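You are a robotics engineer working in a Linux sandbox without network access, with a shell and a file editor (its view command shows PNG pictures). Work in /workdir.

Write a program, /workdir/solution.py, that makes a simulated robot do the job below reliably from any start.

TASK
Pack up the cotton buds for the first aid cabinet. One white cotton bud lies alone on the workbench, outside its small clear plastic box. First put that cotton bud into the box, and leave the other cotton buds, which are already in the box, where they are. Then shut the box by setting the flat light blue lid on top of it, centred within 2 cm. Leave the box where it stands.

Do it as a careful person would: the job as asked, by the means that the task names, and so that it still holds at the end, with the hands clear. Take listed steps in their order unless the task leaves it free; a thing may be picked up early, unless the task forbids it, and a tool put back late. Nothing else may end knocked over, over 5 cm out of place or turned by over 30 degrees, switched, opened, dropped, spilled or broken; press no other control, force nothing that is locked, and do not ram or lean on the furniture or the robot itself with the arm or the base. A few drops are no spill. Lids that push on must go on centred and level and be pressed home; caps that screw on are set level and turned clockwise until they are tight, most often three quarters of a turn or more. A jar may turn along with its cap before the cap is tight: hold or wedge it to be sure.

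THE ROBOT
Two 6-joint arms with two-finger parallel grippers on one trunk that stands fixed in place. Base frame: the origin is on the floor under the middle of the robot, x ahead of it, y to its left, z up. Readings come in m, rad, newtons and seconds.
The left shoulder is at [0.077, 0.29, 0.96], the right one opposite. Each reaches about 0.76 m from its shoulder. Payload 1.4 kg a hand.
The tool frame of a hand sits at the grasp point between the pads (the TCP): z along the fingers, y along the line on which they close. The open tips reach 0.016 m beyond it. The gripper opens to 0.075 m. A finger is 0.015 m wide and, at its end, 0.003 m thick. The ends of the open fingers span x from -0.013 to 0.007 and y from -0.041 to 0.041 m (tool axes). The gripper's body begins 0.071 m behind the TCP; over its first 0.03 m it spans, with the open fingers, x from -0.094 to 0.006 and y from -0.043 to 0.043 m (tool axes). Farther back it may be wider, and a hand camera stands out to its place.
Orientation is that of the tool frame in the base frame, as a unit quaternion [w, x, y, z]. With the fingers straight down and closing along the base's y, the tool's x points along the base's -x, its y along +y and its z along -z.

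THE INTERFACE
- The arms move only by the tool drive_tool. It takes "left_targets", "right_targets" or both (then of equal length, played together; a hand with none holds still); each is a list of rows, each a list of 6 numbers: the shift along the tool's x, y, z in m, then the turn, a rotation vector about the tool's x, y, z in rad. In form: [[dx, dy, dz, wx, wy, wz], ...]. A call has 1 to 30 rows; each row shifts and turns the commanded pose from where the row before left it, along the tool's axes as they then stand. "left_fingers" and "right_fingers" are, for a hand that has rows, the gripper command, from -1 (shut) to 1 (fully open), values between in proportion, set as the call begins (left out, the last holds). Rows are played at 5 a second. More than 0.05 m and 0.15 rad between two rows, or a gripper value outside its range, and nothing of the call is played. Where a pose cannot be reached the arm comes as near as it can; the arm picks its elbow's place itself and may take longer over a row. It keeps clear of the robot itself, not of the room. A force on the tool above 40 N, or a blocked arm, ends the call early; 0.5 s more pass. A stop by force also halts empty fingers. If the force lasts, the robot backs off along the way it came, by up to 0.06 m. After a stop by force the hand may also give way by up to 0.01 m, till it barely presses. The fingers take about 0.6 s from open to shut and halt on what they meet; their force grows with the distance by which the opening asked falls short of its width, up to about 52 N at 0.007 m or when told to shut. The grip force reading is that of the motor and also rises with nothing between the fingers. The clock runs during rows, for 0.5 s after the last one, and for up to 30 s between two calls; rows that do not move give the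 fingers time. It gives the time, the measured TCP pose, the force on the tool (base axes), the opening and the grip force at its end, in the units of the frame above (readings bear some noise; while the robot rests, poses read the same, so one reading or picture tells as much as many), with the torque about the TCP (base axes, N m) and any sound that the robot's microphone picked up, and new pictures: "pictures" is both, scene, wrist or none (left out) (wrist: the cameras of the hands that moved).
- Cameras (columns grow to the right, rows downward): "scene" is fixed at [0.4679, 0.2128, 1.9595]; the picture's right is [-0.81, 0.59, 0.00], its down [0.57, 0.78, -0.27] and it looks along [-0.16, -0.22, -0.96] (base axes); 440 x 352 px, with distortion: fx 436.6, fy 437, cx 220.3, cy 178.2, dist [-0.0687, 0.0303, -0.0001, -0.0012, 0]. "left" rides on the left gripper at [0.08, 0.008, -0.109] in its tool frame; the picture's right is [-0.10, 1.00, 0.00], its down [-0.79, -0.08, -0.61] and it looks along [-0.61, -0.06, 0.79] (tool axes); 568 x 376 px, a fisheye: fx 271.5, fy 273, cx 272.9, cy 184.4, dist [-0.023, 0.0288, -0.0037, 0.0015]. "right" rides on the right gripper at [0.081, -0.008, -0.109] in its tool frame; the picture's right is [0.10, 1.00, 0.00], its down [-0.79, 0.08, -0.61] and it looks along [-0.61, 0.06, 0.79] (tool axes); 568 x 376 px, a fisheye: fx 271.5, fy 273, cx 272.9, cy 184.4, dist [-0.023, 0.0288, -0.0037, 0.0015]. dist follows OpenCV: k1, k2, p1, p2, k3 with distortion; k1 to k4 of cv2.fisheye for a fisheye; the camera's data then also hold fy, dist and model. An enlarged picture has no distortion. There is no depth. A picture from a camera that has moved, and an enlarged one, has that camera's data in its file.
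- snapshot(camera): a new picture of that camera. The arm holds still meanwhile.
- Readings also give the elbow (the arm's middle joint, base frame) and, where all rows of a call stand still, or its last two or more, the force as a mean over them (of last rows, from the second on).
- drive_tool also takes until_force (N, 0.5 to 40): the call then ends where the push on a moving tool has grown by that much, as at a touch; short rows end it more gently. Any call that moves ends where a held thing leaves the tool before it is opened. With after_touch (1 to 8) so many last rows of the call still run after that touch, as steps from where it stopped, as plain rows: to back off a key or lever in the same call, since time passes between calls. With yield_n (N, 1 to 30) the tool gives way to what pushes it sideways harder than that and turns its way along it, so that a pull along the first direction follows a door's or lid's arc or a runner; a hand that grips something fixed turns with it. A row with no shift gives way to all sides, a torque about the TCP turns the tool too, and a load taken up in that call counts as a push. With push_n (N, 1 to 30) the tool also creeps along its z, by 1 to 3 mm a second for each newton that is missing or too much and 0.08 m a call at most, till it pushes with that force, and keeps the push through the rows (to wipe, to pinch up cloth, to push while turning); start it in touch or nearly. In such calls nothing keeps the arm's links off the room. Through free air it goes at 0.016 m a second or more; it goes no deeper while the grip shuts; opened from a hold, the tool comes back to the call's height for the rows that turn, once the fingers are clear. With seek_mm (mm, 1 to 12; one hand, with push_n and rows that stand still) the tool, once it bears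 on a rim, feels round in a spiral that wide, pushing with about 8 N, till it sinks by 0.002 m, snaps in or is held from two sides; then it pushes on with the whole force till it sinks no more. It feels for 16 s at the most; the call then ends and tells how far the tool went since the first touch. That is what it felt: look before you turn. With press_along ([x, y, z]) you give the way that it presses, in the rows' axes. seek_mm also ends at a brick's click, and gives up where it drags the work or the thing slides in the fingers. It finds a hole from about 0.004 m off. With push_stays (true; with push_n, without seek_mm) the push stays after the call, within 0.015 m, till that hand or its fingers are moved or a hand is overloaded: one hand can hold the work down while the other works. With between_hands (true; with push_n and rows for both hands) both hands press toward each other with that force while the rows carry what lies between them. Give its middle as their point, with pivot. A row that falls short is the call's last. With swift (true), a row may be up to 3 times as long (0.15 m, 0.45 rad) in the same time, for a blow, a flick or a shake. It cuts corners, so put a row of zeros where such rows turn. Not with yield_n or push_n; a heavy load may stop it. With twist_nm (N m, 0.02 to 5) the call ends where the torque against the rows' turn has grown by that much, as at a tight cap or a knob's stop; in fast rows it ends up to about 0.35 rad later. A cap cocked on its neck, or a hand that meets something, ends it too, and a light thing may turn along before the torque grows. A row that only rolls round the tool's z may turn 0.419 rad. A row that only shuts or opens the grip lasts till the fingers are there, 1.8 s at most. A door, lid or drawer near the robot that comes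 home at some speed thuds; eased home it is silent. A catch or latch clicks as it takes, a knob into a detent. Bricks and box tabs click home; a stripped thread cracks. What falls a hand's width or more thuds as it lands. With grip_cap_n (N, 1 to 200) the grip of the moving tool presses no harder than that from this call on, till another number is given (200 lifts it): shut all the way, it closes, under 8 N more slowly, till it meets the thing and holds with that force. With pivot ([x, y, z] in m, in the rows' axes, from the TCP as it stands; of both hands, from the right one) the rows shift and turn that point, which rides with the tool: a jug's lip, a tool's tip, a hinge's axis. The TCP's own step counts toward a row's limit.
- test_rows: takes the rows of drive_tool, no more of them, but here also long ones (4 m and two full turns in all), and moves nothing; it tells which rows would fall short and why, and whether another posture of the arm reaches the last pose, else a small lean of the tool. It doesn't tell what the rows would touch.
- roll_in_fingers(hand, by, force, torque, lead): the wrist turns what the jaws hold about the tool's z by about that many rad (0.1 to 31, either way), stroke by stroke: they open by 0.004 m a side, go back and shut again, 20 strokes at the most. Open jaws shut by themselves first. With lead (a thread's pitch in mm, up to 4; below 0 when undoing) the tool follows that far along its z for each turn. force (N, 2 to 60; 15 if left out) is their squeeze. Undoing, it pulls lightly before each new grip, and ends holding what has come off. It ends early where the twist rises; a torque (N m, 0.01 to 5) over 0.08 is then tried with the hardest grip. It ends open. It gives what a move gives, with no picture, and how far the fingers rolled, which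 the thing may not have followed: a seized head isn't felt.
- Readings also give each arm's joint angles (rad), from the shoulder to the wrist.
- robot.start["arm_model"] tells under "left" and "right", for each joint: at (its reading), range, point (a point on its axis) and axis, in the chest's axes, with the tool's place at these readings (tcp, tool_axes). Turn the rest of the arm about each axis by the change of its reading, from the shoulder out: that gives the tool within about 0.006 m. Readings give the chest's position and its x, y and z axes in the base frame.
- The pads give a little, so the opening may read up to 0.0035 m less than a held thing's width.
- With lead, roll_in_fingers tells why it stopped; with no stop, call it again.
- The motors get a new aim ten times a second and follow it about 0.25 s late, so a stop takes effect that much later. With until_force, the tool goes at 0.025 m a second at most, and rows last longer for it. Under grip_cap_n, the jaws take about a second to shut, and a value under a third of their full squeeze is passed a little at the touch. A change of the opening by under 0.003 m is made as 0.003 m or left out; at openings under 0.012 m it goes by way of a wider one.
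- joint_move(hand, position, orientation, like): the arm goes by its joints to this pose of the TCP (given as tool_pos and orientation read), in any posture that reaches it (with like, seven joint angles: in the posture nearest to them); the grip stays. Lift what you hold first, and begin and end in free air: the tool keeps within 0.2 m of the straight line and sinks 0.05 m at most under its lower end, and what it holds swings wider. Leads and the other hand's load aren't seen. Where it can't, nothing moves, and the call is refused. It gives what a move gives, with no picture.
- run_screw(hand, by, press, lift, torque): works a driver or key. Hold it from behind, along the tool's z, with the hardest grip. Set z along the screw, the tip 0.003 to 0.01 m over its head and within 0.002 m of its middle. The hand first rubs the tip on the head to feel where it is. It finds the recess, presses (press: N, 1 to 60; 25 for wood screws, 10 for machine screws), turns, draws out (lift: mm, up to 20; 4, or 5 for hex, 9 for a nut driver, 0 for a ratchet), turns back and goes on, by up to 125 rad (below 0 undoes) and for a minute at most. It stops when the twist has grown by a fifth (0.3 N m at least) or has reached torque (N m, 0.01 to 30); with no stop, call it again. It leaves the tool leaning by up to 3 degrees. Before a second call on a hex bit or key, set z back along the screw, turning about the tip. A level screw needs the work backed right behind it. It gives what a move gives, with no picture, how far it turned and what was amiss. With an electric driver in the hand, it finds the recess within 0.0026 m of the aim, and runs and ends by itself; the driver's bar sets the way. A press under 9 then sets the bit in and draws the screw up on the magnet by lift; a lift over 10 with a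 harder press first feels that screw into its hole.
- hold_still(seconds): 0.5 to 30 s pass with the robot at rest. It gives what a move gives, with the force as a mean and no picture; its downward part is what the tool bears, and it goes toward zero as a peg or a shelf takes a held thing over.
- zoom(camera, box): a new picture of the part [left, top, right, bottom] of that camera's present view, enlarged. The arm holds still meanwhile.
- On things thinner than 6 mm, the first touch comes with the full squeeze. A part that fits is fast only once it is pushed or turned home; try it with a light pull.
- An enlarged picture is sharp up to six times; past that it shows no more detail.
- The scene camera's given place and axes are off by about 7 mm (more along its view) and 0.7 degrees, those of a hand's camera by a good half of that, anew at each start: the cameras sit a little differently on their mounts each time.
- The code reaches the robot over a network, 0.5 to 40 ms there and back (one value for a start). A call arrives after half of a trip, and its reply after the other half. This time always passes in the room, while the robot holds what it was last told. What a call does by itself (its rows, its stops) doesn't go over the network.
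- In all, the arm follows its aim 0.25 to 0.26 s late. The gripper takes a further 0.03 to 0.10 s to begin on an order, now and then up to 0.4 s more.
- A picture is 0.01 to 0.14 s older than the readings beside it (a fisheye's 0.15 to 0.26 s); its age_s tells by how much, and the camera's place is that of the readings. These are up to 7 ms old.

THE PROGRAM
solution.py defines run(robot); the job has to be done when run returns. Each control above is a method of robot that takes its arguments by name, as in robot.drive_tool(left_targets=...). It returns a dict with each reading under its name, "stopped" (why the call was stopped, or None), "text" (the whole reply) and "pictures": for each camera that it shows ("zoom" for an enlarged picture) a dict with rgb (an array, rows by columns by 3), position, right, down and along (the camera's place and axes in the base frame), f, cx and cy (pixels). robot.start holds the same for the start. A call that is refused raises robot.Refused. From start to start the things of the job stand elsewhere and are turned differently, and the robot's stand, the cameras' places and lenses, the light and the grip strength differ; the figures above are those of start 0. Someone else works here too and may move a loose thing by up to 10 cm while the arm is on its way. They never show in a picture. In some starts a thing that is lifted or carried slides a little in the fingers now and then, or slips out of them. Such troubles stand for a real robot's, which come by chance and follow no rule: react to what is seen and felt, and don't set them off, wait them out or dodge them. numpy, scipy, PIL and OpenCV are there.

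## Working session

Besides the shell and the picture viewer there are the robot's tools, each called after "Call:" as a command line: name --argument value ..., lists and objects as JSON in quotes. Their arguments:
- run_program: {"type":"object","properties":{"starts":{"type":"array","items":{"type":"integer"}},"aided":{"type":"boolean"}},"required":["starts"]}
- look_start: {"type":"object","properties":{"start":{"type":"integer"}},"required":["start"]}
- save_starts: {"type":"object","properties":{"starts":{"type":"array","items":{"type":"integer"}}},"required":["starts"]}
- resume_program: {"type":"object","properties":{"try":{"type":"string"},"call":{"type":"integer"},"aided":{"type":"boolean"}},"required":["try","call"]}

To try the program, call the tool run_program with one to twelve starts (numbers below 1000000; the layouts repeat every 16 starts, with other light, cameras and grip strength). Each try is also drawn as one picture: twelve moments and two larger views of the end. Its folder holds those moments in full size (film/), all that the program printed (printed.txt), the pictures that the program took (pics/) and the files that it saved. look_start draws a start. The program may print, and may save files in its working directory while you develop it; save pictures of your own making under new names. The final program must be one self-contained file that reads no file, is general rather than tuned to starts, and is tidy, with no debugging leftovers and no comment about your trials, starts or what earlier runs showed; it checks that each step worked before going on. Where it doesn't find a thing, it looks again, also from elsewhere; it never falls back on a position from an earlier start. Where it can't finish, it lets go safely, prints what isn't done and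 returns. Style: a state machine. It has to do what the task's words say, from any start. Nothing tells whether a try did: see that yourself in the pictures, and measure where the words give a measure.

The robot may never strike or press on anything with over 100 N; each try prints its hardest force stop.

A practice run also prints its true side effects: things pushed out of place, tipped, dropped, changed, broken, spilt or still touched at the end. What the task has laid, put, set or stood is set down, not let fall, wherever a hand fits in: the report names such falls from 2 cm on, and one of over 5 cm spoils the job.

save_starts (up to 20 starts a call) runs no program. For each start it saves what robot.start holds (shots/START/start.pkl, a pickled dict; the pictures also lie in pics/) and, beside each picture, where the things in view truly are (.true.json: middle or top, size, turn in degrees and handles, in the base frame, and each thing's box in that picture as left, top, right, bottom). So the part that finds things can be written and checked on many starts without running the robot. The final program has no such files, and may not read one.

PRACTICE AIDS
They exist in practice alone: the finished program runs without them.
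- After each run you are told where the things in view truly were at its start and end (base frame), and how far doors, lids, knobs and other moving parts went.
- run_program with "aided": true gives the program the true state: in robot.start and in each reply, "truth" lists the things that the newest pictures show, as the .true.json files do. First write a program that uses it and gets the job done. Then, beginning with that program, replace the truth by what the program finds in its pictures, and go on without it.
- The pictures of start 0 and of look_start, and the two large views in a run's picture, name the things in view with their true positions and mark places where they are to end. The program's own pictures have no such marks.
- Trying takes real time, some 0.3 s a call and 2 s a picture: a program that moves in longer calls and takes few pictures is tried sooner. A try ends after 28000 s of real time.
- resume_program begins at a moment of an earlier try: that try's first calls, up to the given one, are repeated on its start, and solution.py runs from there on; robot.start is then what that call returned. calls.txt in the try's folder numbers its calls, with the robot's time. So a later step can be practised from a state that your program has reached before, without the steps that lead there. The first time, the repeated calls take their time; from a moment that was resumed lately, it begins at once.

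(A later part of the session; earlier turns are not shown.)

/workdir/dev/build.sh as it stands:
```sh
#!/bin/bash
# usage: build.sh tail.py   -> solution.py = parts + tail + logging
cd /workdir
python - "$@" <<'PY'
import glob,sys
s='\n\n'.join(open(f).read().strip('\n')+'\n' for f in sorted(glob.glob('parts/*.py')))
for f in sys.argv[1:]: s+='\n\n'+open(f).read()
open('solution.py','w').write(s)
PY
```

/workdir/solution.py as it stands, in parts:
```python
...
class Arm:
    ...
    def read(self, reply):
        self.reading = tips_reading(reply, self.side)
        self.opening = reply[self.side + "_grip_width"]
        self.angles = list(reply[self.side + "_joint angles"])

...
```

```bash
cd /workdir && cat parts/10_geometry* parts/20_map* parts/40_clutter* parts/45_survey*
```

```text
# ---------------------------------------------------------------- geometry

SQUARE = np.array([[1, 1, 0], [-1, 1, 0], [-1, -1, 0], [1, -1, 0]]) / 2
HALF_TURN = np.diag([-1.0, -1.0, 1.0, 1.0])


def pose(rotation=np.eye(3), position=(0, 0, 0)):
    matrix = np.eye(4)
    matrix[:3, :3] = rotation
    matrix[:3, 3] = position
    return matrix


def turn(vector):
    return Rotation.from_rotvec(vector).as_matrix()


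def turn_vector(rotation):
    return Rotation.from_matrix(rotation).as_rotvec()


def flat_pose(x, y, z, yaw):
    return pose(turn([0, 0, yaw]), (x, y, z))


def yaw_of(matrix):
    return np.arctan2(matrix[1, 0], matrix[0, 0])


def tilt_of(matrix):
    return np.arccos(np.clip(matrix[2, 2], -1, 1))


def apply(matrix, points):
    return np.asarray(points) @ matrix[:3, :3].T + matrix[:3, 3]


def nudged(matrix, step):
    """The pose shifted by step[:3] and turned about its own origin by step[3:]."""
    return pose(turn(step[3:]) @ matrix[:3, :3], matrix[:3, 3] + step[:3])


def difference(goal, matrix):
    """The step that nudges matrix to goal."""
    return np.r_[goal[:3, 3] - matrix[:3, 3], turn_vector(goal[:3, :3] @ matrix[:3, :3].T)]


def apart(one, other):
    """The level distance between two poses."""
    return np.linalg.norm((one - other)[:2, 3])


def raised(matrix, height):
    return pose(matrix[:3, :3], matrix[:3, 3] + [0, 0, height])


def hand_rotation(heading, lean):
    """Fingers down and leaning towards heading, closing on a level line across it."""
    return turn([0, 0, heading]) @ turn([0, -lean, 0]) @ np.diag([-1.0, 1.0, -1.0])


def level_grid(middle, reach, cell):
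    """Points on the level of middle, as far as reach to each side; rows run along x."""
    xs, ys = (np.arange(-far, far + cell / 2, cell) for far in np.broadcast_to(reach, 2))
    return np.stack(np.broadcast_arrays(xs[:, None], ys[None, :], 0.0), axis=-1) + middle


def unit(vectors):
    return vectors / np.linalg.norm(vectors, axis=-1, keepdims=True)


def blur(image, sigma):
    return cv2.GaussianBlur(np.asarray(image, np.float32), (0, 0), sigma)


def disc(radius):
    return cv2.getStructuringElement(cv2.MORPH_ELLIPSE, (2 * radius + 1, 2 * radius + 1))


def sample(image, pixels, border=cv2.BORDER_CONSTANT):
    """Image values at sub-pixel places, given as an array of rows by columns by 2."""
    return cv2.remap(image, pixels.astype(np.float32), None, cv2.INTER_LINEAR, borderMode=border)


def chroma(rgb):
    light = np.log(np.asarray(rgb, np.float32) + 8)
    return np.stack([light[..., 0] - light[..., 1], light[..., 1] - light[..., 2]], axis=-1)


def white_balance(colours):
    """Gains that give the commonest warm colour, the bench top's, the tint of wood in plain light."""
    tint = chroma(colours)
    warm = (tint[:, 1] > 0.4) & (tint[:, 0] > 0) & (colours[:, 1] > 45)
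    if warm.sum() < 50:
        return np.ones(3, np.float32)
    cast = np.median(tint[warm], axis=0) - WOOD_TINT
    return np.exp([-cast[0], 0, cast[1]]).astype(np.float32)


class View:
    """A picture with its lens and the pose of its camera. Its colours are balanced by what lies below the camera."""

    def __init__(self, picture, gains=None):
        rgb = np.asarray(picture["rgb"], np.float32)
        self.size = np.array(rgb.shape[1::-1])
        axes = np.stack([picture["right"], picture["down"], picture["along"]], axis=1)
        self.pose = pose(Rotation.from_matrix(axes).as_matrix(), picture["position"])
        self.focal = np.array([picture["f"], picture.get("fy", picture["f"])])
        self.centre = np.array([picture["cx"], picture["cy"]]) - 0.5
        self.fisheye = picture.get("model") == "fisheye"
        self.dist = np.array(picture.get("dist", np.zeros(5)), float)
        if gains is None:
            grid = np.stack(np.meshgrid(*(np.arange(0, length, 3) for length in self.size)), axis=-1)
            gains = white_balance(blur(rgb, 1.0)[::3, ::3][self.rays(grid)[..., 2] < -0.57])
        self.gains, self.rgb = gains, (rgb + 8) * gains - 8

    @property
    def eye(self):
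        return self.pose[:3, 3]

    def pixels(self, points):
        x, y, z = np.moveaxis((np.asarray(points) - self.eye) @ self.pose[:3, :3], -1, 0)
        k = self.dist
        if self.fisheye:
            radius = np.hypot(x, y) + 1e-12
            angle = np.arctan2(radius, z)
            a2 = angle * angle
            gain = angle * (1 + a2 * (k[0] + a2 * (k[1] + a2 * (k[2] + a2 * k[3])))) / radius
            u, v = x * gain, y * gain
        else:
            x, y = x / np.maximum(z, 1e-3), y / np.maximum(z, 1e-3)
            r2 = x * x + y * y
            gain = 1 + r2 * (k[0] + r2 * (k[1] + r2 * k[4]))
            u = x * gain + 2 * k[2] * x * y + k[3] * (r2 + 2 * x * x)
            v = y * gain + 2 * k[3] * x * y + k[2] * (r2 + 2 * y * y)
        return np.stack([u, v], axis=-1) * self.focal + self.centre

    def rays(self, pixels):
        pixels = np.asarray(pixels, float)
        lens = np.array([[self.focal[0], 0, self.centre[0]], [0, self.focal[1], self.centre[1]], [0, 0, 1]])
        undistort = cv2.fisheye.undistortPoints if self.fisheye else cv2.undistortPoints
        flat = undistort(pixels.reshape(-1, 1, 2), lens, self.dist).reshape(pixels.shape)
        return unit(np.concatenate([flat, np.ones_like(flat[..., :1])], axis=-1)) @ self.pose[:3, :3].T

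    def inside(self, pixels, margin=2):
        return np.all((pixels >= margin) & (pixels <= self.size - 1 - margin), axis=-1)


def frame_around(view, points, margin):
    """The box of a picture that holds these points."""
    pixels = view.pixels(points)
    low = np.clip(pixels.min(axis=0) - margin, 0, view.size - 20)
    high = np.clip(pixels.max(axis=0) + margin, low + 20, view.size)
    return [int(value) for value in (*low, *high)]
# ---------------------------------------------------------------- the map of the bench top

CELL = 0.001
MIDDLE, REACH = (0.47, 0.05), (0.31, 0.47)    # the part of the room in front of the robot that is mapped


def wood_coloured(rgb):
    red, yellow = np.moveaxis(chroma(blur(rgb, 1.0)) - WOOD_TINT, -1, 0)
    return (np.abs(red) < 0.13) & (red - 0.3 * yellow < 0.085) & (yellow > -0.33) & (yellow < 0.45) & (rgb[..., 1] > 40)


def grain(rgb, mask, fine, coarse):
    """The pattern of the wood between two scales, without shading and with strong marks tamed."""
    light = np.log(np.asarray(rgb, np.float32) @ np.float32([0.3, 0.6, 0.1]) + 8)
    weight = mask.astype(np.float32)

    def smooth(image, sigma):
        return blur(image * weight, sigma) / (blur(weight, sigma) + 1e-6)

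    band = smooth(light, fine) - smooth(light, coarse)
    band -= smooth(band, coarse)
    return 0.02 * np.tanh(band / 0.02) * weight


class BenchMap:
    """The bench top from above, pieced together from the scene camera. Its frame is the job's frame."""

    def __init__(self, views, height):
        self.height = height
        self.eye = views[0].eye
        self.points = level_grid((*MIDDLE, height), REACH, CELL)
        total, weights = np.zeros(self.points.shape, np.float32), np.zeros(self.points.shape[:2], np.float32)
        for view in views:
            pixels = view.pixels(self.points)
            border = np.minimum(pixels, view.size - 1 - pixels).min(axis=-1)
            weight = np.clip((border - 1) / 20, 0, 1) * (view.focal[0] / 1000) ** 4
            total += sample(view.rgb, pixels) * weight[..., None]
            weights += weight
        self.rgb = total / (weights[..., None] + 1e-9)
        self.wood = wood_coloured(self.rgb)
        self.mask = cv2.erode(self.wood.astype(np.uint8), disc(2)) > 0
        self.grains = {scales: grain(self.rgb, self.mask, *scales) for scales in ((2.0, 7.0), (1.0, 4.0))}

    def pixels(self, points):
        """Where points show on the map, which so serves as a view."""
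        rays = points - self.eye
        on_top = self.eye + rays * ((self.height - self.eye[2]) / rays[..., 2:])
        return ((on_top - self.points[0, 0]) / CELL)[..., 1::-1]

    def inside(self, pixels, margin):
        return np.all((pixels >= margin) & (pixels < np.array(self.wood.shape[::-1]) - margin), axis=-1)

    def window(self, centre, reach):
        low = np.maximum(np.round((centre[:2] - reach - self.points[0, 0, :2]) / CELL).astype(int), 0)
        high = np.maximum(np.round((centre[:2] + reach - self.points[0, 0, :2]) / CELL).astype(int), low + 1)
        return slice(low[0], high[0]), slice(low[1], high[1])

    def seen_from(self, view, window, coarsest):
        """The view laid onto the map, and the cells where it shows wood sharply enough."""
        points = self.points[window]
        pixels = view.pixels(points)
        offset = points - view.eye
        footprint = (offset ** 2).sum(axis=-1) / np.abs(offset[..., 2]) / view.focal[0]
        valid = view.inside(pixels) & (footprint < coarsest)
        rgb = sample(blur(view.rgb, 0.7), pixels)
        return rgb, cv2.erode((wood_coloured(rgb) & valid).astype(np.uint8), disc(2)) > 0

    def slide(self, points, camera):
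        """How far points of the top seem to move, in x and y, per step of the camera's pose."""
        rays = points - camera[:3, 3]
        moves = np.concatenate([np.broadcast_to(np.eye(3), (len(rays), 3, 3)), np.cross(np.eye(3), rays[:, None])], axis=1)
        return moves[..., :2] - moves[..., 2:] * (rays[:, None, :2] / rays[:, None, 2:])

    def refine(self, view, scales, rounds):
        """Moves view.pose till the grain matches. Returns the match, which is 1 at best."""
        window = self.window(view.eye + 0.1 * view.pose[:3, 2], 0.22)
        theirs = self.grains[scales][window]
        their_slope = np.stack(np.gradient(theirs), axis=-1) / CELL
        for _ in range(rounds):
            rgb, mask = self.seen_from(view, window, 0.003)
            mask &= self.mask[window]
            ours = grain(rgb, mask, *scales)
            mask = cv2.erode(mask.astype(np.uint8), disc(2)) > 0
            if mask.sum() < 2000:
                return 0.0
            error = (ours * (theirs[mask].std() / ours[mask].std()) - theirs) * mask
            local = (blur(error ** 2, 5) / (blur(mask, 5) + 1e-6))[mask]
            weight = 1 / (local + np.median(local))
            slide = self.slide(self.points[window][mask], view.pose)
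            our_slope = np.stack(np.gradient(ours), axis=-1) * (theirs[mask].std() / ours[mask].std() / CELL)
            a = np.einsum("nij,nj->ni", slide, their_slope[mask])
            b = np.einsum("nij,nj->ni", slide, our_slope[mask])
            both = (a + b) / 2
            normal = (both * weight[:, None]).T @ both
            shared = (a * weight[:, None]).T @ b
            step = np.linalg.solve(0.3 * normal + 0.35 * (shared + shared.T), both.T @ (weight * error[mask]))
            largest = np.abs(slide.transpose(0, 2, 1) @ step).max()
            view.pose = nudged(view.pose, step * min(1, 0.004 / largest))
            if largest < 1e-4:
                break
        return unit(np.sqrt(weight) * ours[mask]) @ unit(np.sqrt(weight) * theirs[mask])

    def guesses(self, view, tilt, swing, rise, shift):
        """The likeliest camera poses within so many steps of tilt, swing and rise and so far a shift."""
        window = self.window(view.eye + 0.1 * view.pose[:3, 2], 0.2)
        rgb, mask = self.seen_from(view, window, 0.003)
        ours = np.tanh(grain(rgb, mask, 2.0, 7.0) / 0.006)[::2, ::2]
        theirs = np.tanh(self.grains[2.0, 7.0][window] / 0.006)[::2, ::2]
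        pad = int(shift / (2 * CELL))
        theirs = np.pad(theirs, pad)
        corners = np.float32([[0.3, 0.3], [0.7, 0.3], [0.7, 0.7], [0.3, 0.7]]) * ours.shape
        origin = self.points[window][0, 0]
        rays = (origin + np.c_[corners * 2 * CELL, np.zeros(4)] - view.eye)
        middle = np.array(np.nonzero(mask)).mean(axis=1) / 2 if mask.any() else corners.mean(axis=0)
        found = []
        for rx, ry, rz, dz in itertools.product(range(-tilt, tilt + 1), range(-tilt, tilt + 1), range(-swing, swing + 1), range(-rise, rise + 1)):
            camera = nudged(view.pose, np.array([0, 0, dz * 0.045 * -rays[0, 2], rx * 0.04, ry * 0.04, rz * 0.035]))
            turned = rays @ view.pose[:3, :3] @ camera[:3, :3].T
            landed = camera[:3, 3] + turned * (self.height - camera[2, 3]) / turned[:, 2:]
            landed = (landed - origin)[:, :2] / (2 * CELL)
            warp = cv2.getPerspectiveTransform(np.float32(corners[:, ::-1]), np.float32(landed[:, ::-1]))
            back = middle[::-1] - cv2.perspectiveTransform(middle[None, None, ::-1].copy(), warp)[0, 0]
            warp = np.array([[1, 0, back[0]], [0, 1, back[1]], [0, 0, 1]]) @ warp
            warped = cv2.warpPerspective(ours, warp, ours.shape[::-1])
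            _, best, _, at = cv2.minMaxLoc(cv2.matchTemplate(theirs, warped, cv2.TM_CCORR))
            camera[:2, 3] += (np.array(at) - pad + back)[::-1] * 2 * CELL
            found.append((best / (np.linalg.norm(warped) + 1e-9), camera))
        return [camera for _, camera in sorted(found, key=lambda item: -item[0])]

    def place(self, view):
        """Moves view.pose to where the view truly was taken. Tells whether that was found.

        A place farther along the grain matches fairly too, so a fair match has to hold against wider searches."""
        given = view.pose
        found, best = None, 0.42
        for search, enough in ((None, 0.69), ((1, 1, 1, 0.02), 0.62), ((2, 3, 2, 0.04), 0.0)):
            view.pose = given
            for guess in [given] if search is None else self.guesses(view, *search)[:4]:
                view.pose = guess
                self.refine(view, (2.0, 7.0), 25)
                match = self.refine(view, (1.0, 4.0), 12)
                step = difference(view.pose, given)
                if match > best and np.linalg.norm(step[:3]) < 0.05 and np.linalg.norm(step[3:]) < 0.17:
                    found, best = view.pose, match
                if best > 0.69:
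                    break
            if best > enough:
                break
        view.pose = given if found is None else found
        return found is not None
# ---------------------------------------------------------------- keeping clear of other things

VOXEL = 0.003
TALLEST = 0.12


class Clutter:
    """The room that other things may take up: whatever hides the wood from the scene camera."""

    def __init__(self, bench, box, lid):
        self.points = level_grid((*MIDDLE, bench.height), REACH, VOXEL)
        wood = cv2.morphologyEx(bench.wood.astype(np.uint8), cv2.MORPH_OPEN, disc(2))
        labels, _ = ndimage.label(wood)
        wood = (labels == np.bincount(labels.ravel(), wood.ravel()).argmax()).astype(np.uint8)
        top = cv2.fillConvexPoly(np.zeros_like(wood), cv2.convexHull(cv2.findNonZero(wood)), 1)
        box_block = None if box is None else apply(box, np.vstack([SQUARE * BOX, SQUARE * BOX + (0, 0, BOX[2])]))
        for block in (box_block, None if lid is None else apply(lid, LID_BLOCK)):
            if block is not None:
                cv2.fillConvexPoly(wood, cv2.convexHull(np.int32(np.round(bench.pixels(block)))), 1)
        hidden = cv2.morphologyEx(1 - wood, cv2.MORPH_OPEN, disc(4))
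        self.top = sample(cv2.erode(top, disc(8)), bench.pixels(self.points)) > 0
        solid = [self.top]
        for level in np.arange(0, TALLEST, VOXEL):
            solid.append(solid[-1] & (sample(hidden, bench.pixels(self.points + (0, 0, level))) > 0))
        solid = np.stack(solid[1:] + 10 * [np.zeros_like(self.top)], axis=-1)
        if box is not None:
            solid[inset(self.points, box, BOX) > 0, :int(BOX[2] / VOXEL) + 1] = True
        self.gaps = ndimage.distance_transform_edt(~solid) * VOXEL

    def cells(self, points):
        return np.moveaxis((points - self.points[0, 0]) / VOXEL, -1, 0)

    def risk(self, poses, body):
        """How closely a body comes to things in these poses. Nearness low down counts most, being surest."""
        cells = self.cells(np.array([apply(place, body) for place in poses]))
        gaps = ndimage.map_coordinates(self.gaps, cells, order=1, mode="nearest")
        return (np.exp(-gaps / 0.005 - np.maximum(cells[2], 0) * VOXEL / 0.06)).sum(axis=1).mean()

    def tightness(self, poses, body):
        """How narrowly a body passes things along these poses; 0 where it has room all the way."""
        cells = self.cells(np.array([apply(place, body) for place in poses]))
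        gaps = ndimage.map_coordinates(self.gaps, cells, order=1, mode="nearest")
        gaps += 0.15 * np.maximum(cells[2] * VOXEL - 0.04, 0)
        return (np.maximum(1 - gaps.min(axis=1) / 0.03, 0) ** 3).sum()

    def overhang(self, poses, body):
        """The share of a body that is not above the bench top in these poses."""
        cells = self.cells(np.array([apply(place, body) for place in poses]))
        return 1 - ndimage.map_coordinates(self.top.astype(float), cells[:2], order=0).mean()


def hand_body(opening):
    """Points on the fingers, the gripper and its camera, in the frame of the tips."""
    points = []
    for back in (0, 0.008, 0.016, 0.025, 0.035, 0.045, 0.057, 0.07):
        outer = opening / 2 + np.interp(back, (0, 0.02, 0.07), (0.003, 0.006, 0.028))
        xs = np.linspace(-0.011 - 1.3 * back, 0.115 * back, 3 + int(back / 0.012))
        points += itertools.product(xs, (-outer, outer), [-back])
    points += itertools.product(np.linspace(-0.1, 0, 5), np.linspace(-0.06, 0.06, 5), [-0.085])
    points += itertools.product((0.055, 0.095), (-0.03, 0, 0.03), (-0.14, -0.11))
    return np.array(points)
# ---------------------------------------------------------------- what is where

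ROUGH_HEIGHT = 0.79    # of a workbench, till it has been measured


class Survey:
    """The bench and the things of the job, as the scene camera shows them with the arms out of the way."""

    def __init__(self, robot, before):
        self.robot = robot
        self.wide = View(robot.snapshot(camera="scene")["pictures"]["scene"])
        self.gauged = before is not None and before.gauged
        self.height = before.height if self.gauged else ROUGH_HEIGHT
        self.bench = self.lid = self.box = None
        self.boxed, self.row = [], 0.0    # the buds in the box, and how wide their row is
        self.loose = []                   # the other buds, the plainest first
        self.seek_lid(self.wide)
        self.map_bench()

    def close_up(self, view, points, margin):
        picture = self.robot.zoom(camera="scene", box=frame_around(view, points, margin))["pictures"]["zoom"]
        return View(picture, view.gains)

    def map_bench(self):
        points = level_grid((*MIDDLE, self.height), REACH, 0.01)
        pixels = self.wide.pixels(points)
        wood = points[ndimage.binary_opening(wood_coloured(sample(self.wide.rgb, pixels)), iterations=2)]
        views = [self.wide]
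        for middle in level_grid((*MIDDLE, self.height), (0.09, 0.27), 0.18).reshape(-1, 3):
            tile = wood[np.abs(wood - middle).max(axis=1) < 0.11]
            if len(tile) > 40:
                views.append(self.close_up(self.wide, tile, 4))
        self.bench = BenchMap(views, self.height)
        self.seek_buds(self.bench, MIDDLE, REACH, lambda _, points, margin: self.close_up(self.wide, points, margin))

    def seek_lid(self, view):
        """Finds the lid. As it lies flat at first, its size then tells the height of the bench top."""
        lid = find_lid(view, self.height + 2 * LID[2], 0.25)
        if lid is None:
            return
        close, reach = (self.close_up(view, apply(lid, LID_BLOCK), 12), 20) if view is self.wide else (view, 10)
        lid, sides = fit_lid(close, lid, (0.02, 0.02, 0.05, 1e-5, 1e-5, 0.1), (reach, 6, 3))
        if self.gauged and (abs(lid[2, 3] - self.height - LID[2]) > 0.003 or np.sort(sides)[1] < 0.6):
            lid, sides = fit_lid(close, lid, (0.01, 0.01, 0.01, 0.1, 0.1, 0.1), (reach, reach // 2, 6, 3))
        if np.sort(sides)[1] < (0.3 if self.gauged else 0.6):
            return
        self.lid = lid
        if not self.gauged:
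            scale = (view.eye[2] - lid[2, 3] + LID[2]) / (view.eye[2] - self.height)
            self.gauged, self.height = True, self.wide.eye[2] - scale * (self.wide.eye[2] - self.height)

    def seek_buds(self, view, middle, reach, close_up):
        buds = find_buds(view, (*middle, self.height + BUD[2] / 2), reach)
        box = box_around(buds, self.height)[0] if self.box is None else self.box
        if box is not None and np.all(np.abs(box[:2, 3] - middle) < np.subtract(reach, 0.06)):
            self.seek_box(close_up(view, apply(box, SQUARE * BOX * 1.4), 6), box)
        for bud in buds:
            if self.box is None or not in_box(bud, self.box, 0.003):
                bud = rested(bud, view.eye, self.height, self.box, self.lid)
                if self.lies_clear(bud) and not any(same_line(bud, other) for other in self.loose):
                    self.loose.append(bud)
        self.loose = [bud for bud in self.loose if self.box is None or not in_box(bud, self.box, 0.003)]

    def seek_box(self, close, guess):
        """Finds the box by the row of buds that it holds, and by its rim as far as that row leaves it play."""
        buds = find_buds(close, guess[:3, 3] + (0, 0, BOX_FLOOR + BUD[2] / 2), 0.07)
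        box, row = box_around(buds, self.height)
        if box is None:
            return
        play = max(0.001, (FULL_ROW - row) / 2)
        box = fit_rim(close, box, (min(play, 0.004), play))
        boxed = [bud for bud in buds if in_box(bud, box)]
        if len(boxed) > len(self.boxed):
            self.box, self.boxed, self.row = box, boxed, row

    def lies_clear(self, bud):
        """Whether a bud has the bench top or the lid beside it, and so is no mark on another thing, nor the lid's edge."""
        if self.lid is not None and np.abs(inset(apply(bud, BUD_AXIS[20:-20]), self.lid, LID)).max() < 0.004:
            return False
        beside = sample(self.bench.rgb, self.bench.pixels(apply(bud, BUD_AXIS + [[(0, -0.006, 0)], [(0, 0.006, 0)]])))
        return np.mean(wood_coloured(beside) | lid_coloured(beside)) > 0.4
```

```bash
cd /workdir && cat parts/30_find*; cat dev/tail_dev.py; cat dev/ed.py; cat dev/sum.py
```

```text
# ---------------------------------------------------------------- finding the lid

def lid_coloured(rgb):
    off = chroma(rgb) - LID_TINT
    return (off[..., 0] < 0.07) & (off[..., 0] > -0.2) & (np.abs(off[..., 1]) < 0.22) & (rgb[..., 1] > 55)


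def find_lid(view, height, tolerance):
    """The lid's top as a light blue rectangle of about the right size on that level, or None."""
    points = level_grid((*MIDDLE, height), REACH, 2 * CELL)
    mask = lid_coloured(sample(blur(view.rgb, 0.8), view.pixels(points))).astype(np.uint8)
    mask = cv2.morphologyEx(mask, cv2.MORPH_OPEN, disc(2))
    best, least = None, tolerance
    for outline in cv2.findContours(mask, cv2.RETR_EXTERNAL, cv2.CHAIN_APPROX_NONE)[0]:
        if len(outline) < 60:
            continue
        corners = cv2.boxPoints(cv2.minAreaRect(outline))[:, ::-1] * 2 * CELL + points[0, 0, :2]
        short, long = sorted(np.diff(corners[:3], axis=0), key=np.linalg.norm)
        sizes = np.array([np.linalg.norm(long), np.linalg.norm(short)])
        fill = cv2.contourArea(outline) * (2 * CELL) ** 2 / sizes.prod()
        misfit = max(np.abs(np.log((sizes + 2 * CELL) / LID[:2])).max(), 0.9 - fill)
        if misfit < least:
            best, least = flat_pose(*corners.mean(axis=0), height, np.arctan2(long[1], long[0])), misfit
    return best


LID_CORNERS = SQUARE * LID
LID_TOP = level_grid((0, 0, 0), np.array(LID[:2]) / 2, 0.01).reshape(-1, 3)
LID_BLOCK = np.vstack([LID_CORNERS, LID_CORNERS - (0, 0, LID[2])])


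def lid_outline(view, lid, reach):
    """Pixels on the edges of the lid's top, sought so many pixels around where they are expected, and their sides.

    Where a side faces the camera and shows in full, the lower edge of its skirt counts too."""
    side = np.repeat(np.arange(4), 30)
    start, end = LID_CORNERS[side], LID_CORNERS[(side + 1) % 4]
    points = start + (end - start) * np.tile(np.linspace(0.04, 0.96, 30), 4)[:, None]
    pixels = view.pixels(apply(lid, points))
    along = unit(view.pixels(apply(lid, points + 0.01 * (end - start))) - pixels)
    outward = along[:, ::-1] * (1, -1)
    outward *= np.sign((outward * (pixels - view.pixels(apply(lid, 0.99 * points)))).sum(axis=1))[:, None]
    skirt = view.pixels(apply(lid, points - (0, 0, LID[2]))) - pixels
    skirt *= (((skirt * outward).sum(axis=1) > 0) & view.inside(pixels + skirt, 4))[:, None]
    lines = pixels[:, None] + outward[:, None] * np.arange(-reach - 3.5, reach + 3.51, 0.25)[:, None]
    top, foot = (np.mean([sample(view.rgb, edge + shift * along[:, None], cv2.BORDER_REPLICATE) for shift in (-1.5, 0, 1.5)],
                         axis=0).clip(0) for edge in (lines, lines + skirt[:, None]))
    slope = sum(np.linalg.norm(ndimage.gaussian_filter1d((rgb / 255) ** 1.5, 4, axis=1, order=1), axis=-1) for rgb in (top, foot))
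    within, beyond = top[:, :-28], foot[:, 28:]
    red, yellow = np.moveaxis(chroma(within), -1, 0)
    fits = (red > -0.35) & (red < 0.04) & (yellow < 0.45) & (within[..., 1] > 35)
    fits &= np.linalg.norm(np.log((within + 8) / (beyond + 8)), axis=-1) > 0.35
    strength = (slope * (slope == ndimage.maximum_filter1d(slope, 7, axis=1)))[:, 14:-14] * fits
    found = lines[np.arange(len(lines)), strength.argmax(axis=1) + 14]
    good = (strength.max(axis=1) > 0) & view.inside(found, 5)
    return found[good], side[good]


def fit_lid(view, lid, spread, reaches):
    """Fits the lid's pose to its edges, within the given spread (shift, turn) of the guess.

    Returns the pose and the share of each side that agrees with it."""
    guess, step = lid, np.zeros(6)

    def misses(step):
        corners = apply(nudged(guess, step * spread), LID_CORNERS) - view.eye
        return (rays * unit(np.cross(corners, np.roll(corners, -1, axis=0)))[side]).sum(axis=1) * view.focal[0]

    def costs(step):
        miss = misses(step) * 8 / reach
        return np.r_[np.sign(miss) * np.sqrt(np.log1p(miss ** 2)), step]

    for reach in reaches:
        pixels, side = lid_outline(view, lid, reach)
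        if len(side) < 10:
            return guess, np.zeros(4)
        rays = view.rays(pixels)
        step = optimize.least_squares(costs, step).x
        lid = nudged(guess, step * spread)
    return lid, np.bincount(side[np.abs(misses(step)) < 1.0], minlength=4) / 30


# ---------------------------------------------------------------- finding cotton buds

def whiteness(rgb):
    """High for cotton; low for what is yellower, as wood is, or bluer, as the lid is."""
    return np.log(rgb.min(axis=-1) + 25) - 5 * np.clip(0.07 - chroma(rgb).sum(axis=-1), 0, 0.17)


def white_lines(rgb, origin):
    """Places and directions of thin white lines as long as a bud, in a picture from above; the plainest first."""
    white = blur(whiteness(rgb), 0.6)
    size = int(np.hypot(*white.shape)) + 2
    best, heading = np.zeros_like(white), np.zeros_like(white)
    for degrees in range(0, 180, 3):
        warp = cv2.getRotationMatrix2D((white.shape[1] / 2, white.shape[0] / 2), degrees, 1)
        warp[:, 2] += (size - np.array(white.shape[::-1])) / 2
        turned = cv2.warpAffine(white, warp, (size, size))
        ridge = np.clip(turned - np.maximum(np.roll(turned, 3, 0), np.roll(turned, -3, 0)), -0.1, 0.5)
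        score = cv2.warpAffine(cv2.blur(ridge, (66, 1)), warp, white.shape[::-1], flags=cv2.INTER_LINEAR | cv2.WARP_INVERSE_MAP)
        heading[score > best] = np.radians(90 - degrees)
        best = np.maximum(best, score)
    cells = np.argwhere((best > 0.12) & (best == cv2.dilate(best, disc(2))))
    lines = []
    for cell in sorted(cells, key=lambda cell: -best[tuple(cell)]):
        line = flat_pose(*(origin[:2] + cell * CELL), origin[2], heading[tuple(cell)])
        if not any(same_line(line, other) for other in lines):
            lines.append(line)
    return lines[:40]


def same_line(one, other):
    along, across, _ = np.abs(apply(np.linalg.inv(one), other[:3, 3]))
    return along < 0.6 * BUD[0] and across < 0.0025 + 0.05 * along


def bud_pattern():
    """Points over and around a bud, and how white each is."""
    x, y = np.meshgrid(np.arange(-0.042, 0.0421, 0.00025), np.arange(-0.0035, 0.00351, 0.00025), indexing="ij")
    head = ((np.abs(x) - 0.0302) / 0.0075) ** 2 + (y / (BUD[1] / 2)) ** 2 < 1
    shape = (head | (np.abs(y) < 0.0012)) & (np.abs(x) < BUD[0] / 2)
    return np.stack([x, y, 0 * x], axis=-1)[::2, ::2].reshape(-1, 3), blur(shape, 2.0)[::2, ::2].ravel()


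BUD_AXIS = np.linspace((-BUD[0] / 2, 0, 0), (BUD[0] / 2, 0, 0), 149)
BUD_POINTS, BUD_SHAPE = bud_pattern()


def fit_white(view, frame, points, shape, along, across, shade=0.0):
    """Slides and turns a frame in its plane till the white shape in it fits the picture.

    With shade, brightness counts that much less. Returns the frame and the match, which is 1 at best."""
    shown = view.inside(view.pixels(apply(frame, points)), 6)
    if shown.mean() < 0.7:
        return frame, 0.0
    points, shape = points[shown][None], shape[shown] - shape[shown].mean()
    white = whiteness(view.rgb) - shade * np.log(view.rgb.max(axis=-1) + 25)

    def moved(step):
        return frame @ flat_pose(step[0] * 0.001, step[1] * 0.001, 0, step[2] * 0.02)

    def mismatch(step):
        seen = sample(white, view.pixels(apply(moved(step), points)))[0]
        seen = np.clip(seen, *np.percentile(seen, (25, 85)))
        seen -= seen.mean()
        return -seen @ shape / (np.linalg.norm(seen) * np.linalg.norm(shape) + 1e-9)

    starts = itertools.product(np.arange(-along, along + 0.1, 2.0), np.arange(-across, across + 0.1, 1.0), [0.0])
    step = np.array(min(starts, key=mismatch))
    fit = optimize.minimize(mismatch, step, method="Nelder-Mead",
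                            options=dict(initial_simplex=np.vstack([step, step + np.eye(3)]), xatol=0.03, fatol=1e-4))
    return moved(fit.x), -fit.fun


def fit_bud(view, bud, along=12, across=0):
    """The bud that lies within so many millimetres of the given one, and its match."""
    return fit_white(view, bud, BUD_POINTS, BUD_SHAPE, along, across)


def fit_near_half(view, bud, along, across):
    """The same for a bud between the fingers, which shade it and leave one half in view."""
    half = BUD_POINTS[:, 0] < -0.01
    return fit_white(view, bud, BUD_POINTS[half], BUD_SHAPE[half], along, across, 0.6)


def has_heads(view, bud):
    """Whether a white line thickens at its ends, which a gleam on an edge does not."""
    x, y = np.meshgrid(np.linspace(-0.033, 0.033, 67), (0, -0.0017, 0.0017, -0.003, 0.003))
    white = sample(whiteness(view.rgb), view.pixels(apply(bud, np.stack([x, y, 0 * x], axis=-1))))
    stick, heads = (white[:, part].mean(axis=1) for part in (np.abs(x[0]) < 0.02, np.abs(x[0]) > 0.027))
    return (heads - stick)[1:3].mean() > 0.15 * (stick[0] - stick[3:].mean())


def find_buds(view, middle, reach):
    """The cotton buds that lie on the level of middle, within reach of it."""
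    points = level_grid(middle, reach, CELL)
    buds = []
    for line in white_lines(sample(view.rgb, view.pixels(points)), points[0, 0]):
        bud, match = fit_bud(view, line)
        if match > 0.74 and has_heads(view, bud) and not any(same_line(bud, other) for other in buds):
            buds.append(bud)
    return buds


# ---------------------------------------------------------------- finding the box

def box_around(buds, height):
    """The clear box, which shows by the row of buds that it holds, and how wide that row is. None without one."""
    best = []
    for bud in buds + [bud @ HALF_TURN for bud in buds]:
        others = [np.linalg.inv(bud) @ other for other in buds]
        row = [other for other in others
               if abs(other[1, 0]) < 0.1 and abs(other[0, 3]) < 0.01 and -0.001 < other[1, 3] < BOX[1] - BUD[1]]
        if len(row) > len(best):
            best, first = row, bud
    if len(best) < 3:
        return None, 0.0
    frame = first @ flat_pose(0, 0, 0, np.median([np.arctan(other[1, 0] / other[0, 0]) for other in best]))
    places = apply(np.linalg.inv(frame) @ first, [other[:3, 3] for other in best])
    x, y, _ = apply(frame, [np.median(places[:, 0]), (places[:, 1].min() + places[:, 1].max()) / 2, 0])
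    return flat_pose(x, y, height, yaw_of(frame)), np.ptp(places[:, 1])


def fit_rim(view, box, reach):
    """The box slid by up to reach (along, across) and turned till its faintly darker rim fits the picture."""
    red = np.log(view.rgb[..., 0] + 8)
    ground = ((chroma(blur(view.rgb, 1.0))[..., 1] > 0.4) & (view.rgb[..., 1] > 30)).astype(np.float32)

    def best_shift(frame, axis):
        shifts = np.arange(-reach[axis] - 0.003, reach[axis] + 0.003, 0.0002)
        points = np.full((60, len(shifts), 3), BOX[2])
        points[..., 1 - axis] = np.linspace(-0.46, 0.46, 60)[:, None] * BOX[1 - axis]
        scores = -0.2 * (shifts / reach[axis]) ** 2
        for side in (-1, 1):
            points[..., axis] = side * BOX[axis] / 2 + shifts
            pixels = view.pixels(apply(frame, points))
            clear = ndimage.minimum_filter1d(sample(ground, pixels), 9, axis=1) > 0.9
            rise = side * ndimage.gaussian_filter1d(sample(red, pixels), 1.8, axis=1, order=1)
            rise = ndimage.uniform_filter1d(rise * clear, 7, axis=0)
            rise -= ndimage.median_filter(rise, (1, 31), mode="nearest")
            scores += np.mean(np.tanh(rise / 0.012) * clear, axis=0)
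        best = scores[15:-15].argmax() + 15
        return scores[best], shifts[best]

    frames = [box @ flat_pose(0, 0, 0, yaw) for yaw in np.arange(-0.048, 0.049, 0.006)]
    fits = np.array([[best_shift(frame, axis) for axis in (0, 1)] for frame in frames])
    best = fits[..., 0].sum(axis=1).argmax()
    scores, shifts = fits[best].T
    return box if scores[1] < 0.6 else frames[best] @ pose(position=(*shifts * (scores > 0.6), 0))


def inset(points, thing, size):
    """How far points lie within the outline of a thing of that size."""
    return (np.array(size[:2]) / 2 - np.abs(apply(np.linalg.inv(thing), points)[..., :2])).min(axis=-1)


def in_box(bud, box, margin=0.0):
    return inset(apply(bud, BUD_AXIS), box, BOX).min() > -margin


def free_place(box, buds):
    """The pose of a bud in the widest gap on the floor of the box."""
    wall = BOX[1] / 2 - BOX_WALL + BUD[1] / 2
    taken = np.sort([-wall, wall] + [apply(np.linalg.inv(box), bud[:3, 3])[1] for bud in buds])
    widest = np.diff(taken).argmax()
    across = np.clip(taken[widest:widest + 2].mean(), -0.012, 0.012)
    return box @ pose(position=(0, across, BOX_FLOOR + BUD[2] / 2))


def box_stands(view, buds, cover=None):
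    """Whether the buds of the box show where they were, as far as the outline of the cover does not hide them."""
    matches = []
    for bud in buds:
        clear = np.ones(len(BUD_POINTS), bool)
        if cover is not None:
            outline = cv2.convexHull(view.pixels(cover).astype(np.float32))
            clear = np.array([cv2.pointPolygonTest(outline, pixel, True) < -4
                              for pixel in view.pixels(apply(bud, BUD_POINTS)).tolist()])
        if clear.mean() > 0.1:
            found, match = fit_white(view, bud, BUD_POINTS[clear], BUD_SHAPE[clear], 2, 1)
            matches.append(match * (apart(found, bud) < 0.005))
    return not matches or np.percentile(matches, 25) > 0.3


def rested(bud, eye, height, box, lid):
    """A bud that is seen from the eye, as it lies on what is beneath it: the bench top, the lid or the box's walls."""
    along, slopes = BUD_AXIS[:, 0], np.linspace(-0.7, 0.7, 141)
    for _ in range(3):
        points = apply(bud, BUD_AXIS)
        ground = np.full(len(along), height)
        if box is not None:
            within = inset(points, box, BOX)
            ground += np.select([within > BOX_WALL, within > 0], [BOX_FLOOR + BUD[2] / 2, BOX[2]])
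        if lid is not None:
            ground = np.where(inset(points, lid, LID) > 0, points[:, 2] - apply(np.linalg.inv(lid), points)[:, 2], ground)
        middles = (ground - np.outer(slopes, along)).max(axis=1) + BUD[2] / 2
        best = (middles + 1e-4 * np.abs(slopes)).argmin()
        rays = points[[0, -1]] - eye
        ends = eye + rays * ((middles[best] + slopes[best] * along[[0, -1]] - eye[2]) / rays[:, 2])[:, None]
        way = unit(ends[1] - ends[0])
        bud = flat_pose(*ends.mean(axis=0), np.arctan2(way[1], way[0])) @ pose(turn([0, -np.arcsin(way[2]), 0]))
    return bud

# ---- development logging only
import pickle as _pickle, traceback as _tb, time as _time
np.set_printoptions(precision=2,suppress=True,linewidth=200)
_out=None;_log=[];_now=[0,0]
def _fmt(d): return np.round(np.r_[d[:3]*1000,np.degrees(d[3:])],2)
def _p(T): return None if T is None else _fmt(np.r_[T[:3,3],turn_vector(T[:3,:3])])
def _say(*a): print('[%d %.0fs]'%tuple(_now),*a,file=_out,flush=True)
def _note(tag,data): _log.append(("note",{"tag":tag},data))
class _Logged:
    def __init__(s, robot):
        s._r = robot; s.start = robot.start; s.Refused = robot.Refused; _log.append(("start", {}, robot.start))
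    def __getattr__(s, name):
        def call(**kw):
            _now[0]+=1
            r = getattr(s._r, name)(**kw); _log.append((name, kw, r)); _now[1]=r.get('time',_now[1])
            if r.get('stopped') or 'out of reach' in r['text']: _say('STOPPED',r['stopped'])
            for k in r:
                if 'sound' in k or 'heard' in k: _say('SOUND',r[k])
            return r
        return call
def _wrap(cls,name,after=None,before=None):
    f=getattr(cls,name) if cls else globals()[name]
    def g(*a,**k):
        b=before(*a,**k) if before else None
        r=f(*a,**k)
        if after: after(r,b,*a,**k)
        return r
    g.__name__=name
    setattr(cls,name,g) if cls else globals().__setitem__(name,g)
for _n in 'survey look_around decide pick_bud carry_bud lay_bud pick_lid clear_lid carry_lid hook_lid draw_lid lower_lid centre_lid hook_again lay_lid release_lid recover give_up report'.split():
    if hasattr(Job,_n): _wrap(Job,_n,before=lambda s,_n=_n:_say('==',_n))
_wrap(Job,'decide',before=lambda s:_say('  h',s.seen.height,'lid',_p(s.seen.lid),'box',_p(s.seen.box),'row %.1f'%(s.seen.row*1e3),'boxed',[round(float(apply(np.linalg.inv(s.seen.box),b[:3,3])[1])*1e3,1) for b in s.seen.boxed],'loose',[_p(b) for b in s.seen.loose]))
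_match=[0]
_wrap(BenchMap,'refine',lambda r,b,*a:_match.__setitem__(0,r))
_wrap(Arm,'locate',lambda _,b,s,r,bench,**k:(_say('  look %.2f'%_match[0],'off',_fmt(s.offset),'d',_fmt(s.offset-b),'z %.1f'%((s.pose[2,3]-bench.height)*1e3),'w',s.opening),_note('view',(r.pose,r.gains,s.pose))),lambda s,*a,**k:s.offset.copy())
_wrap(Arm,'find_tips',lambda r,b,s:_say('  tips',_fmt(difference(s.mount,s.nominal)) if s.mount is not None else None))
_wrap(Arm,'glide',lambda r,b,s,goal,*a,**k:(_say('  glide',_fmt(difference(goal,b[0])),'err',_fmt(difference(s.pose,goal))),_note('glide',(s.side,b[1],s.aim(goal),s.reading,b[2],k))),lambda s,*a,**k:(s.pose,s.reading,None))
_wrap(None,'choose_grip',lambda r,b,*a:r and _say('  grip',r[0].side,'yaw %.0f -> %.0f'%(np.degrees(yaw_of(r[1])),np.degrees(yaw_of(r[2]))),'lean %.0f slide %.0f'%(np.degrees(np.arcsin(-r[3][2,0])),r[3][0,3]*1e3),'cpu %.1f'%(_time.process_time()-b)),lambda *a:_time.process_time())
_wrap(None,'choose_way',lambda r,b,arm,c,goal,load=None:_say('  way',_fmt(difference(r[0],nudged(arm.pose,difference(goal,arm.pose)/2)))))
_wrap(None,'choose_shift',lambda r,b,*a:_say('  shift',_fmt(r)))
_wrap(None,'fit_white',lambda r,b,v,f,p,sh,al,ac,*_:ac and (al!=2 or ac!=1) and _say('  white %.2f'%r[1],len(p),_fmt(np.r_[(np.linalg.inv(f)@r[0])[:3,3],0,0,yaw_of(np.linalg.inv(f)@r[0])])[[0,1,5]]))
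_wrap(None,'fit_lid',lambda r,b,v,l,*a:_say('  lid',_p(r[0]),'d',_fmt(difference(r[0],l)),r[1]))
_wrap(Job,'check_lid',lambda r,b,s,v:_say('  lid-goal',_p(np.linalg.inv(s.goal)@s.arm.pose@s.held)))
def _truth(name):
    for n,k,r in reversed(_log):
        if n=='snapshot' and 'truth' in r:
            t=r['truth'];t=t if isinstance(t,list) else t['things']
            return [x for x in t if x['name']==name]
    return []
def _rel(s,name):
    me=((s.arm.pose@s.held)[:3,3]-s.box[:3,3])*1e3-(0,0,LID[2]*500*('lid' in name))
    b,t=_truth('cotton bud box'),_truth(name)
    if b and t:
        t=max(t,key=lambda x:x['centre'][2]);tr=(np.array(t['centre'])-[*b[0]['centre'][:2],0.78])*1e3
        if np.abs(me[:2]).max()<20: _say('  REL',name[-3:],'me',me,'true',tr,'bias',me-tr,'tilt',t['tilt'],'box',b[0]['centre'],b[0]['yaw'],b[0]['tilt'])
_wrap(Job,'check_lid',lambda r,b,s,v:_rel(s,'cotton bud box lid'))
_wrap(Job,'check_bud',lambda r,b,s,v,**k:_rel(s,'cotton bud'))
_wrap(None,'fit_rim',lambda r,b,v,box,reach:(_say('  rim',_p(np.linalg.inv(box)@r)[[0,1,5]],_p(r)[[0,1,5]]),_note('rim',(dict(v.__dict__),box,reach))))
_wrap(None,'box_stands',lambda r,b,*a:_say('  stands',r))
_wrap(Trouble,'__init__',before=lambda s,*a:_say('TROUBLE',*a))
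_run = run
def run(robot):
    global _out
    _out=open('out.txt','w')
    try: _run(_Logged(robot))
    finally: _pickle.dump(_log, open("log.pkl", "wb"))
def sub(f,a,b,cnt=1):
    s=open(f).read(); assert a in s,(f,a); open(f,'w').write(s.replace(a,b,cnt))
def between(f,a,b,new):
    s=open(f).read(); i=s.index(a); j=s.index(b,i) if b else len(s); open(f,'w').write(s[:i]+new+s[j:])
J='parts/70_job.py';F='parts/30_find.py';A='parts/50_arm.py';S='parts/45_survey.py';P='parts/60_plan.py';T='dev/tail_dev.py';M='parts/20_map.py';C='parts/40_clutter.py';G='parts/10_geometry.py'
import sys,glob,re,os,pickle,numpy as np
for d in sorted(sum((glob.glob('/workdir/runs/%s_*'%a) for a in sys.argv[1:]),[]),key=os.path.getmtime):
    if not os.path.exists(d+'/out.txt'): print(d,'no log');continue
    L=open(d+'/out.txt').read().splitlines()
    st=[l.split('== ')[1] for l in L if '== ' in l]
    short={'survey':'S','decide':'','look_around':'LA','pick_bud':'pb','carry_bud':'','lay_bud':'lb','pick_lid':'pl','carry_lid':'c','clear_lid':'CLEAR','hook_lid':'h','draw_lid':'d','lower_lid':'lo','centre_lid':'ce','hook_again':'AGAIN','lay_lid':'LAY','release_lid':'r','recover':'REC','report':'end'}
    looks=[float(l.split('look ')[1][:4]) for l in L if '  look ' in l]
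    sh=[np.array(l.rsplit('[',1)[1].rstrip(']').split(),float) for l in L if '  lid [' in l]
    wh=[float(l.split('white ')[1][:4]) for l in L if '  white ' in l and ' 960 ' not in l and ' 2535 ' not in l]
    print(os.path.basename(d),L[-1].split(']')[0][1:],' '.join(filter(None,(short.get(s,s) for s in st))),'| look>=%.2f'%min(looks or [0]),'lidmin %.2f'%min([s.min() for s in sh] or [0]),'box',wh)
    ge=np.array([np.array(l.rsplit('[',1)[1].rstrip(']').split(),float) for l in L if '  glide' in l]).reshape(-1,6)
    print('    ',' | '.join(re.sub(r'\s+',' ',l.split('] ',1)[1]).replace(' cpu',';').split(';')[0].strip() for l in L if '  grip' in l),'| glides',len(ge),'med err',np.median(abs(ge[:,:3]),axis=0).round(1))
    for l in L:
        if 'TROUBLE' in l or 'STOPPED' in l or 'SOUND' in l: print('    ',l[:200])
    rel=[l for l in L if 'REL lid' in l];i=[k for k,l in enumerate(L) if '== hook_lid' in l]
    if i: print('     draws',[re.sub(r'\s+',' ',l.split('true ')[1].split(' bias')[0]) for l in L[i[-1]:] if 'REL lid' in l] or sum('  glide' in l for l in L[i[-1]:]))
```

```bash
cd /workdir && dev/build.sh dev/tail_dev.py && python -c "import ast;ast.parse(open('solution.py').read())" && python -c "print([ (s,s%16) for s in (3019,3021,3035,3037,3051,3053)])"
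```

```text
[(3019, 11), (3021, 13), (3035, 11), (3037, 13), (3051, 11), (3053, 13)]
```

Call:
run_program --starts '[3019,3021]' --aided true

```text
start 3019: the program ran to its end; ended at 329 s after 278 calls; force stops 0; side effects: none; picture: runs/032_start3019/film.png
truly, at the start (base frame, m): cotton bud middle [0.42, 0.1, 0.782], turned -60.0 degrees; cotton bud box middle [0.43, -0.12, 0.791], turned -90.0 degrees; cotton bud box lid middle [0.56, -0.001, 0.784], turned 0.0 degrees; cotton bud middle [0.409, -0.12, 0.784], turned -90.0 degrees; cotton bud middle [0.415, -0.122, 0.784], turned -90.0 degrees; cotton bud middle [0.421, -0.118, 0.784], turned -90.0 degrees; cotton bud middle [0.433, -0.121, 0.784], turned -90.0 degrees; cotton bud middle [0.439, -0.118, 0.784], turned -90.0 degrees; cotton bud middle [0.445, -0.122, 0.784], turned -90.0 degrees; cotton bud middle [0.451, -0.119, 0.784], turned -90.0 degrees; bandage roll middle [0.53, -0.06, 0.805]; bandage roll middle [0.54, -0.135, 0.805]; spare shelf middle [0.43, 0.63, 0.789], turned -89.0 degrees; lid middle [0.65, -0.08, 0.87], turned -90.0 degrees; wax tin middle [0.52, 0.3, 0.797], turned -90.0 degrees; pill bottle middle [0.65, -0.08, 0.828], turned -90.0 degrees
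truly, at the end (base frame, m): cotton bud box middle [0.43, -0.132, 0.791], turned -90.0 degrees; cotton bud box lid middle [0.43, -0.131, 0.8], turned -90.0 degrees; spare shelf middle [0.43, 0.63, 0.789], turned -89.0 degrees; wax tin middle [0.52, 0.3, 0.797], turned -90.0 degrees; wax applicator middle [0.49, 0.17, 0.807], turned -90.0 degrees; cotton bud middle [0.409, -0.132, 0.784], turned -90.0 degrees; cotton bud middle [0.415, -0.134, 0.784], turned -90.0 degrees; cotton bud middle [0.421, -0.13, 0.784], turned -90.0 degrees; cotton bud middle [0.433, -0.132, 0.784], turned -90.0 degrees
Trouble: the cotton bud is no longer where it was
Done: the cotton bud is in the box and the lid is on.

start 3021: the program ran to its end; ended at 171 s after 196 calls; force stops 0; side effects: none; picture: runs/032_start3021/film.png
truly, at the start (base frame, m): cotton bud middle [0.42, 0.1, 0.782], turned -60.0 degrees; cotton bud box middle [0.43, -0.12, 0.791], turned -90.0 degrees; cotton bud box lid middle [0.523, 0.099, 0.784], turned 0.0 degrees; cotton bud middle [0.409, -0.12, 0.784], turned -90.0 degrees; cotton bud middle [0.415, -0.122, 0.784], turned -90.0 degrees; cotton bud middle [0.421, -0.118, 0.784], turned -90.0 degrees; cotton bud middle [0.433, -0.121, 0.784], turned -90.0 degrees; cotton bud middle [0.439, -0.118, 0.784], turned -90.0 degrees; cotton bud middle [0.445, -0.122, 0.784], turned -90.0 degrees; cotton bud middle [0.451, -0.119, 0.784], turned -90.0 degrees; bandage roll middle [0.54, -0.135, 0.805]; bandage roll middle [0.53, -0.06, 0.805]; spare shelf middle [0.43, 0.63, 0.789], turned -89.0 degrees; wax tin middle [0.52, 0.3, 0.797], turned -90.0 degrees; lid middle [0.65, -0.08, 0.87], turned -90.0 degrees; pill bottle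 middle [0.65, -0.08, 0.828], turned -90.0 degrees
truly, at the end (base frame, m): cotton bud middle [0.427, -0.121, 0.784], turned -89.0 degrees; cotton bud box middle [0.432, -0.121, 0.791], turned -90.0 degrees; cotton bud box lid middle [0.431, -0.121, 0.8], turned -90.0 degrees; spare shelf middle [0.43, 0.63, 0.789], turned -89.0 degrees; wax tin middle [0.52, 0.3, 0.797], turned -90.0 degrees; wax applicator middle [0.49, 0.17, 0.807], turned -90.0 degrees; cotton bud middle [0.422, -0.119, 0.784], turned -90.0 degrees; cotton bud middle [0.441, -0.12, 0.784], turned -90.0 degrees; hinge middle [0.652, 0.526, 0.783], turned -80.0 degrees
Done: the cotton bud is in the box and the lid is on.
```

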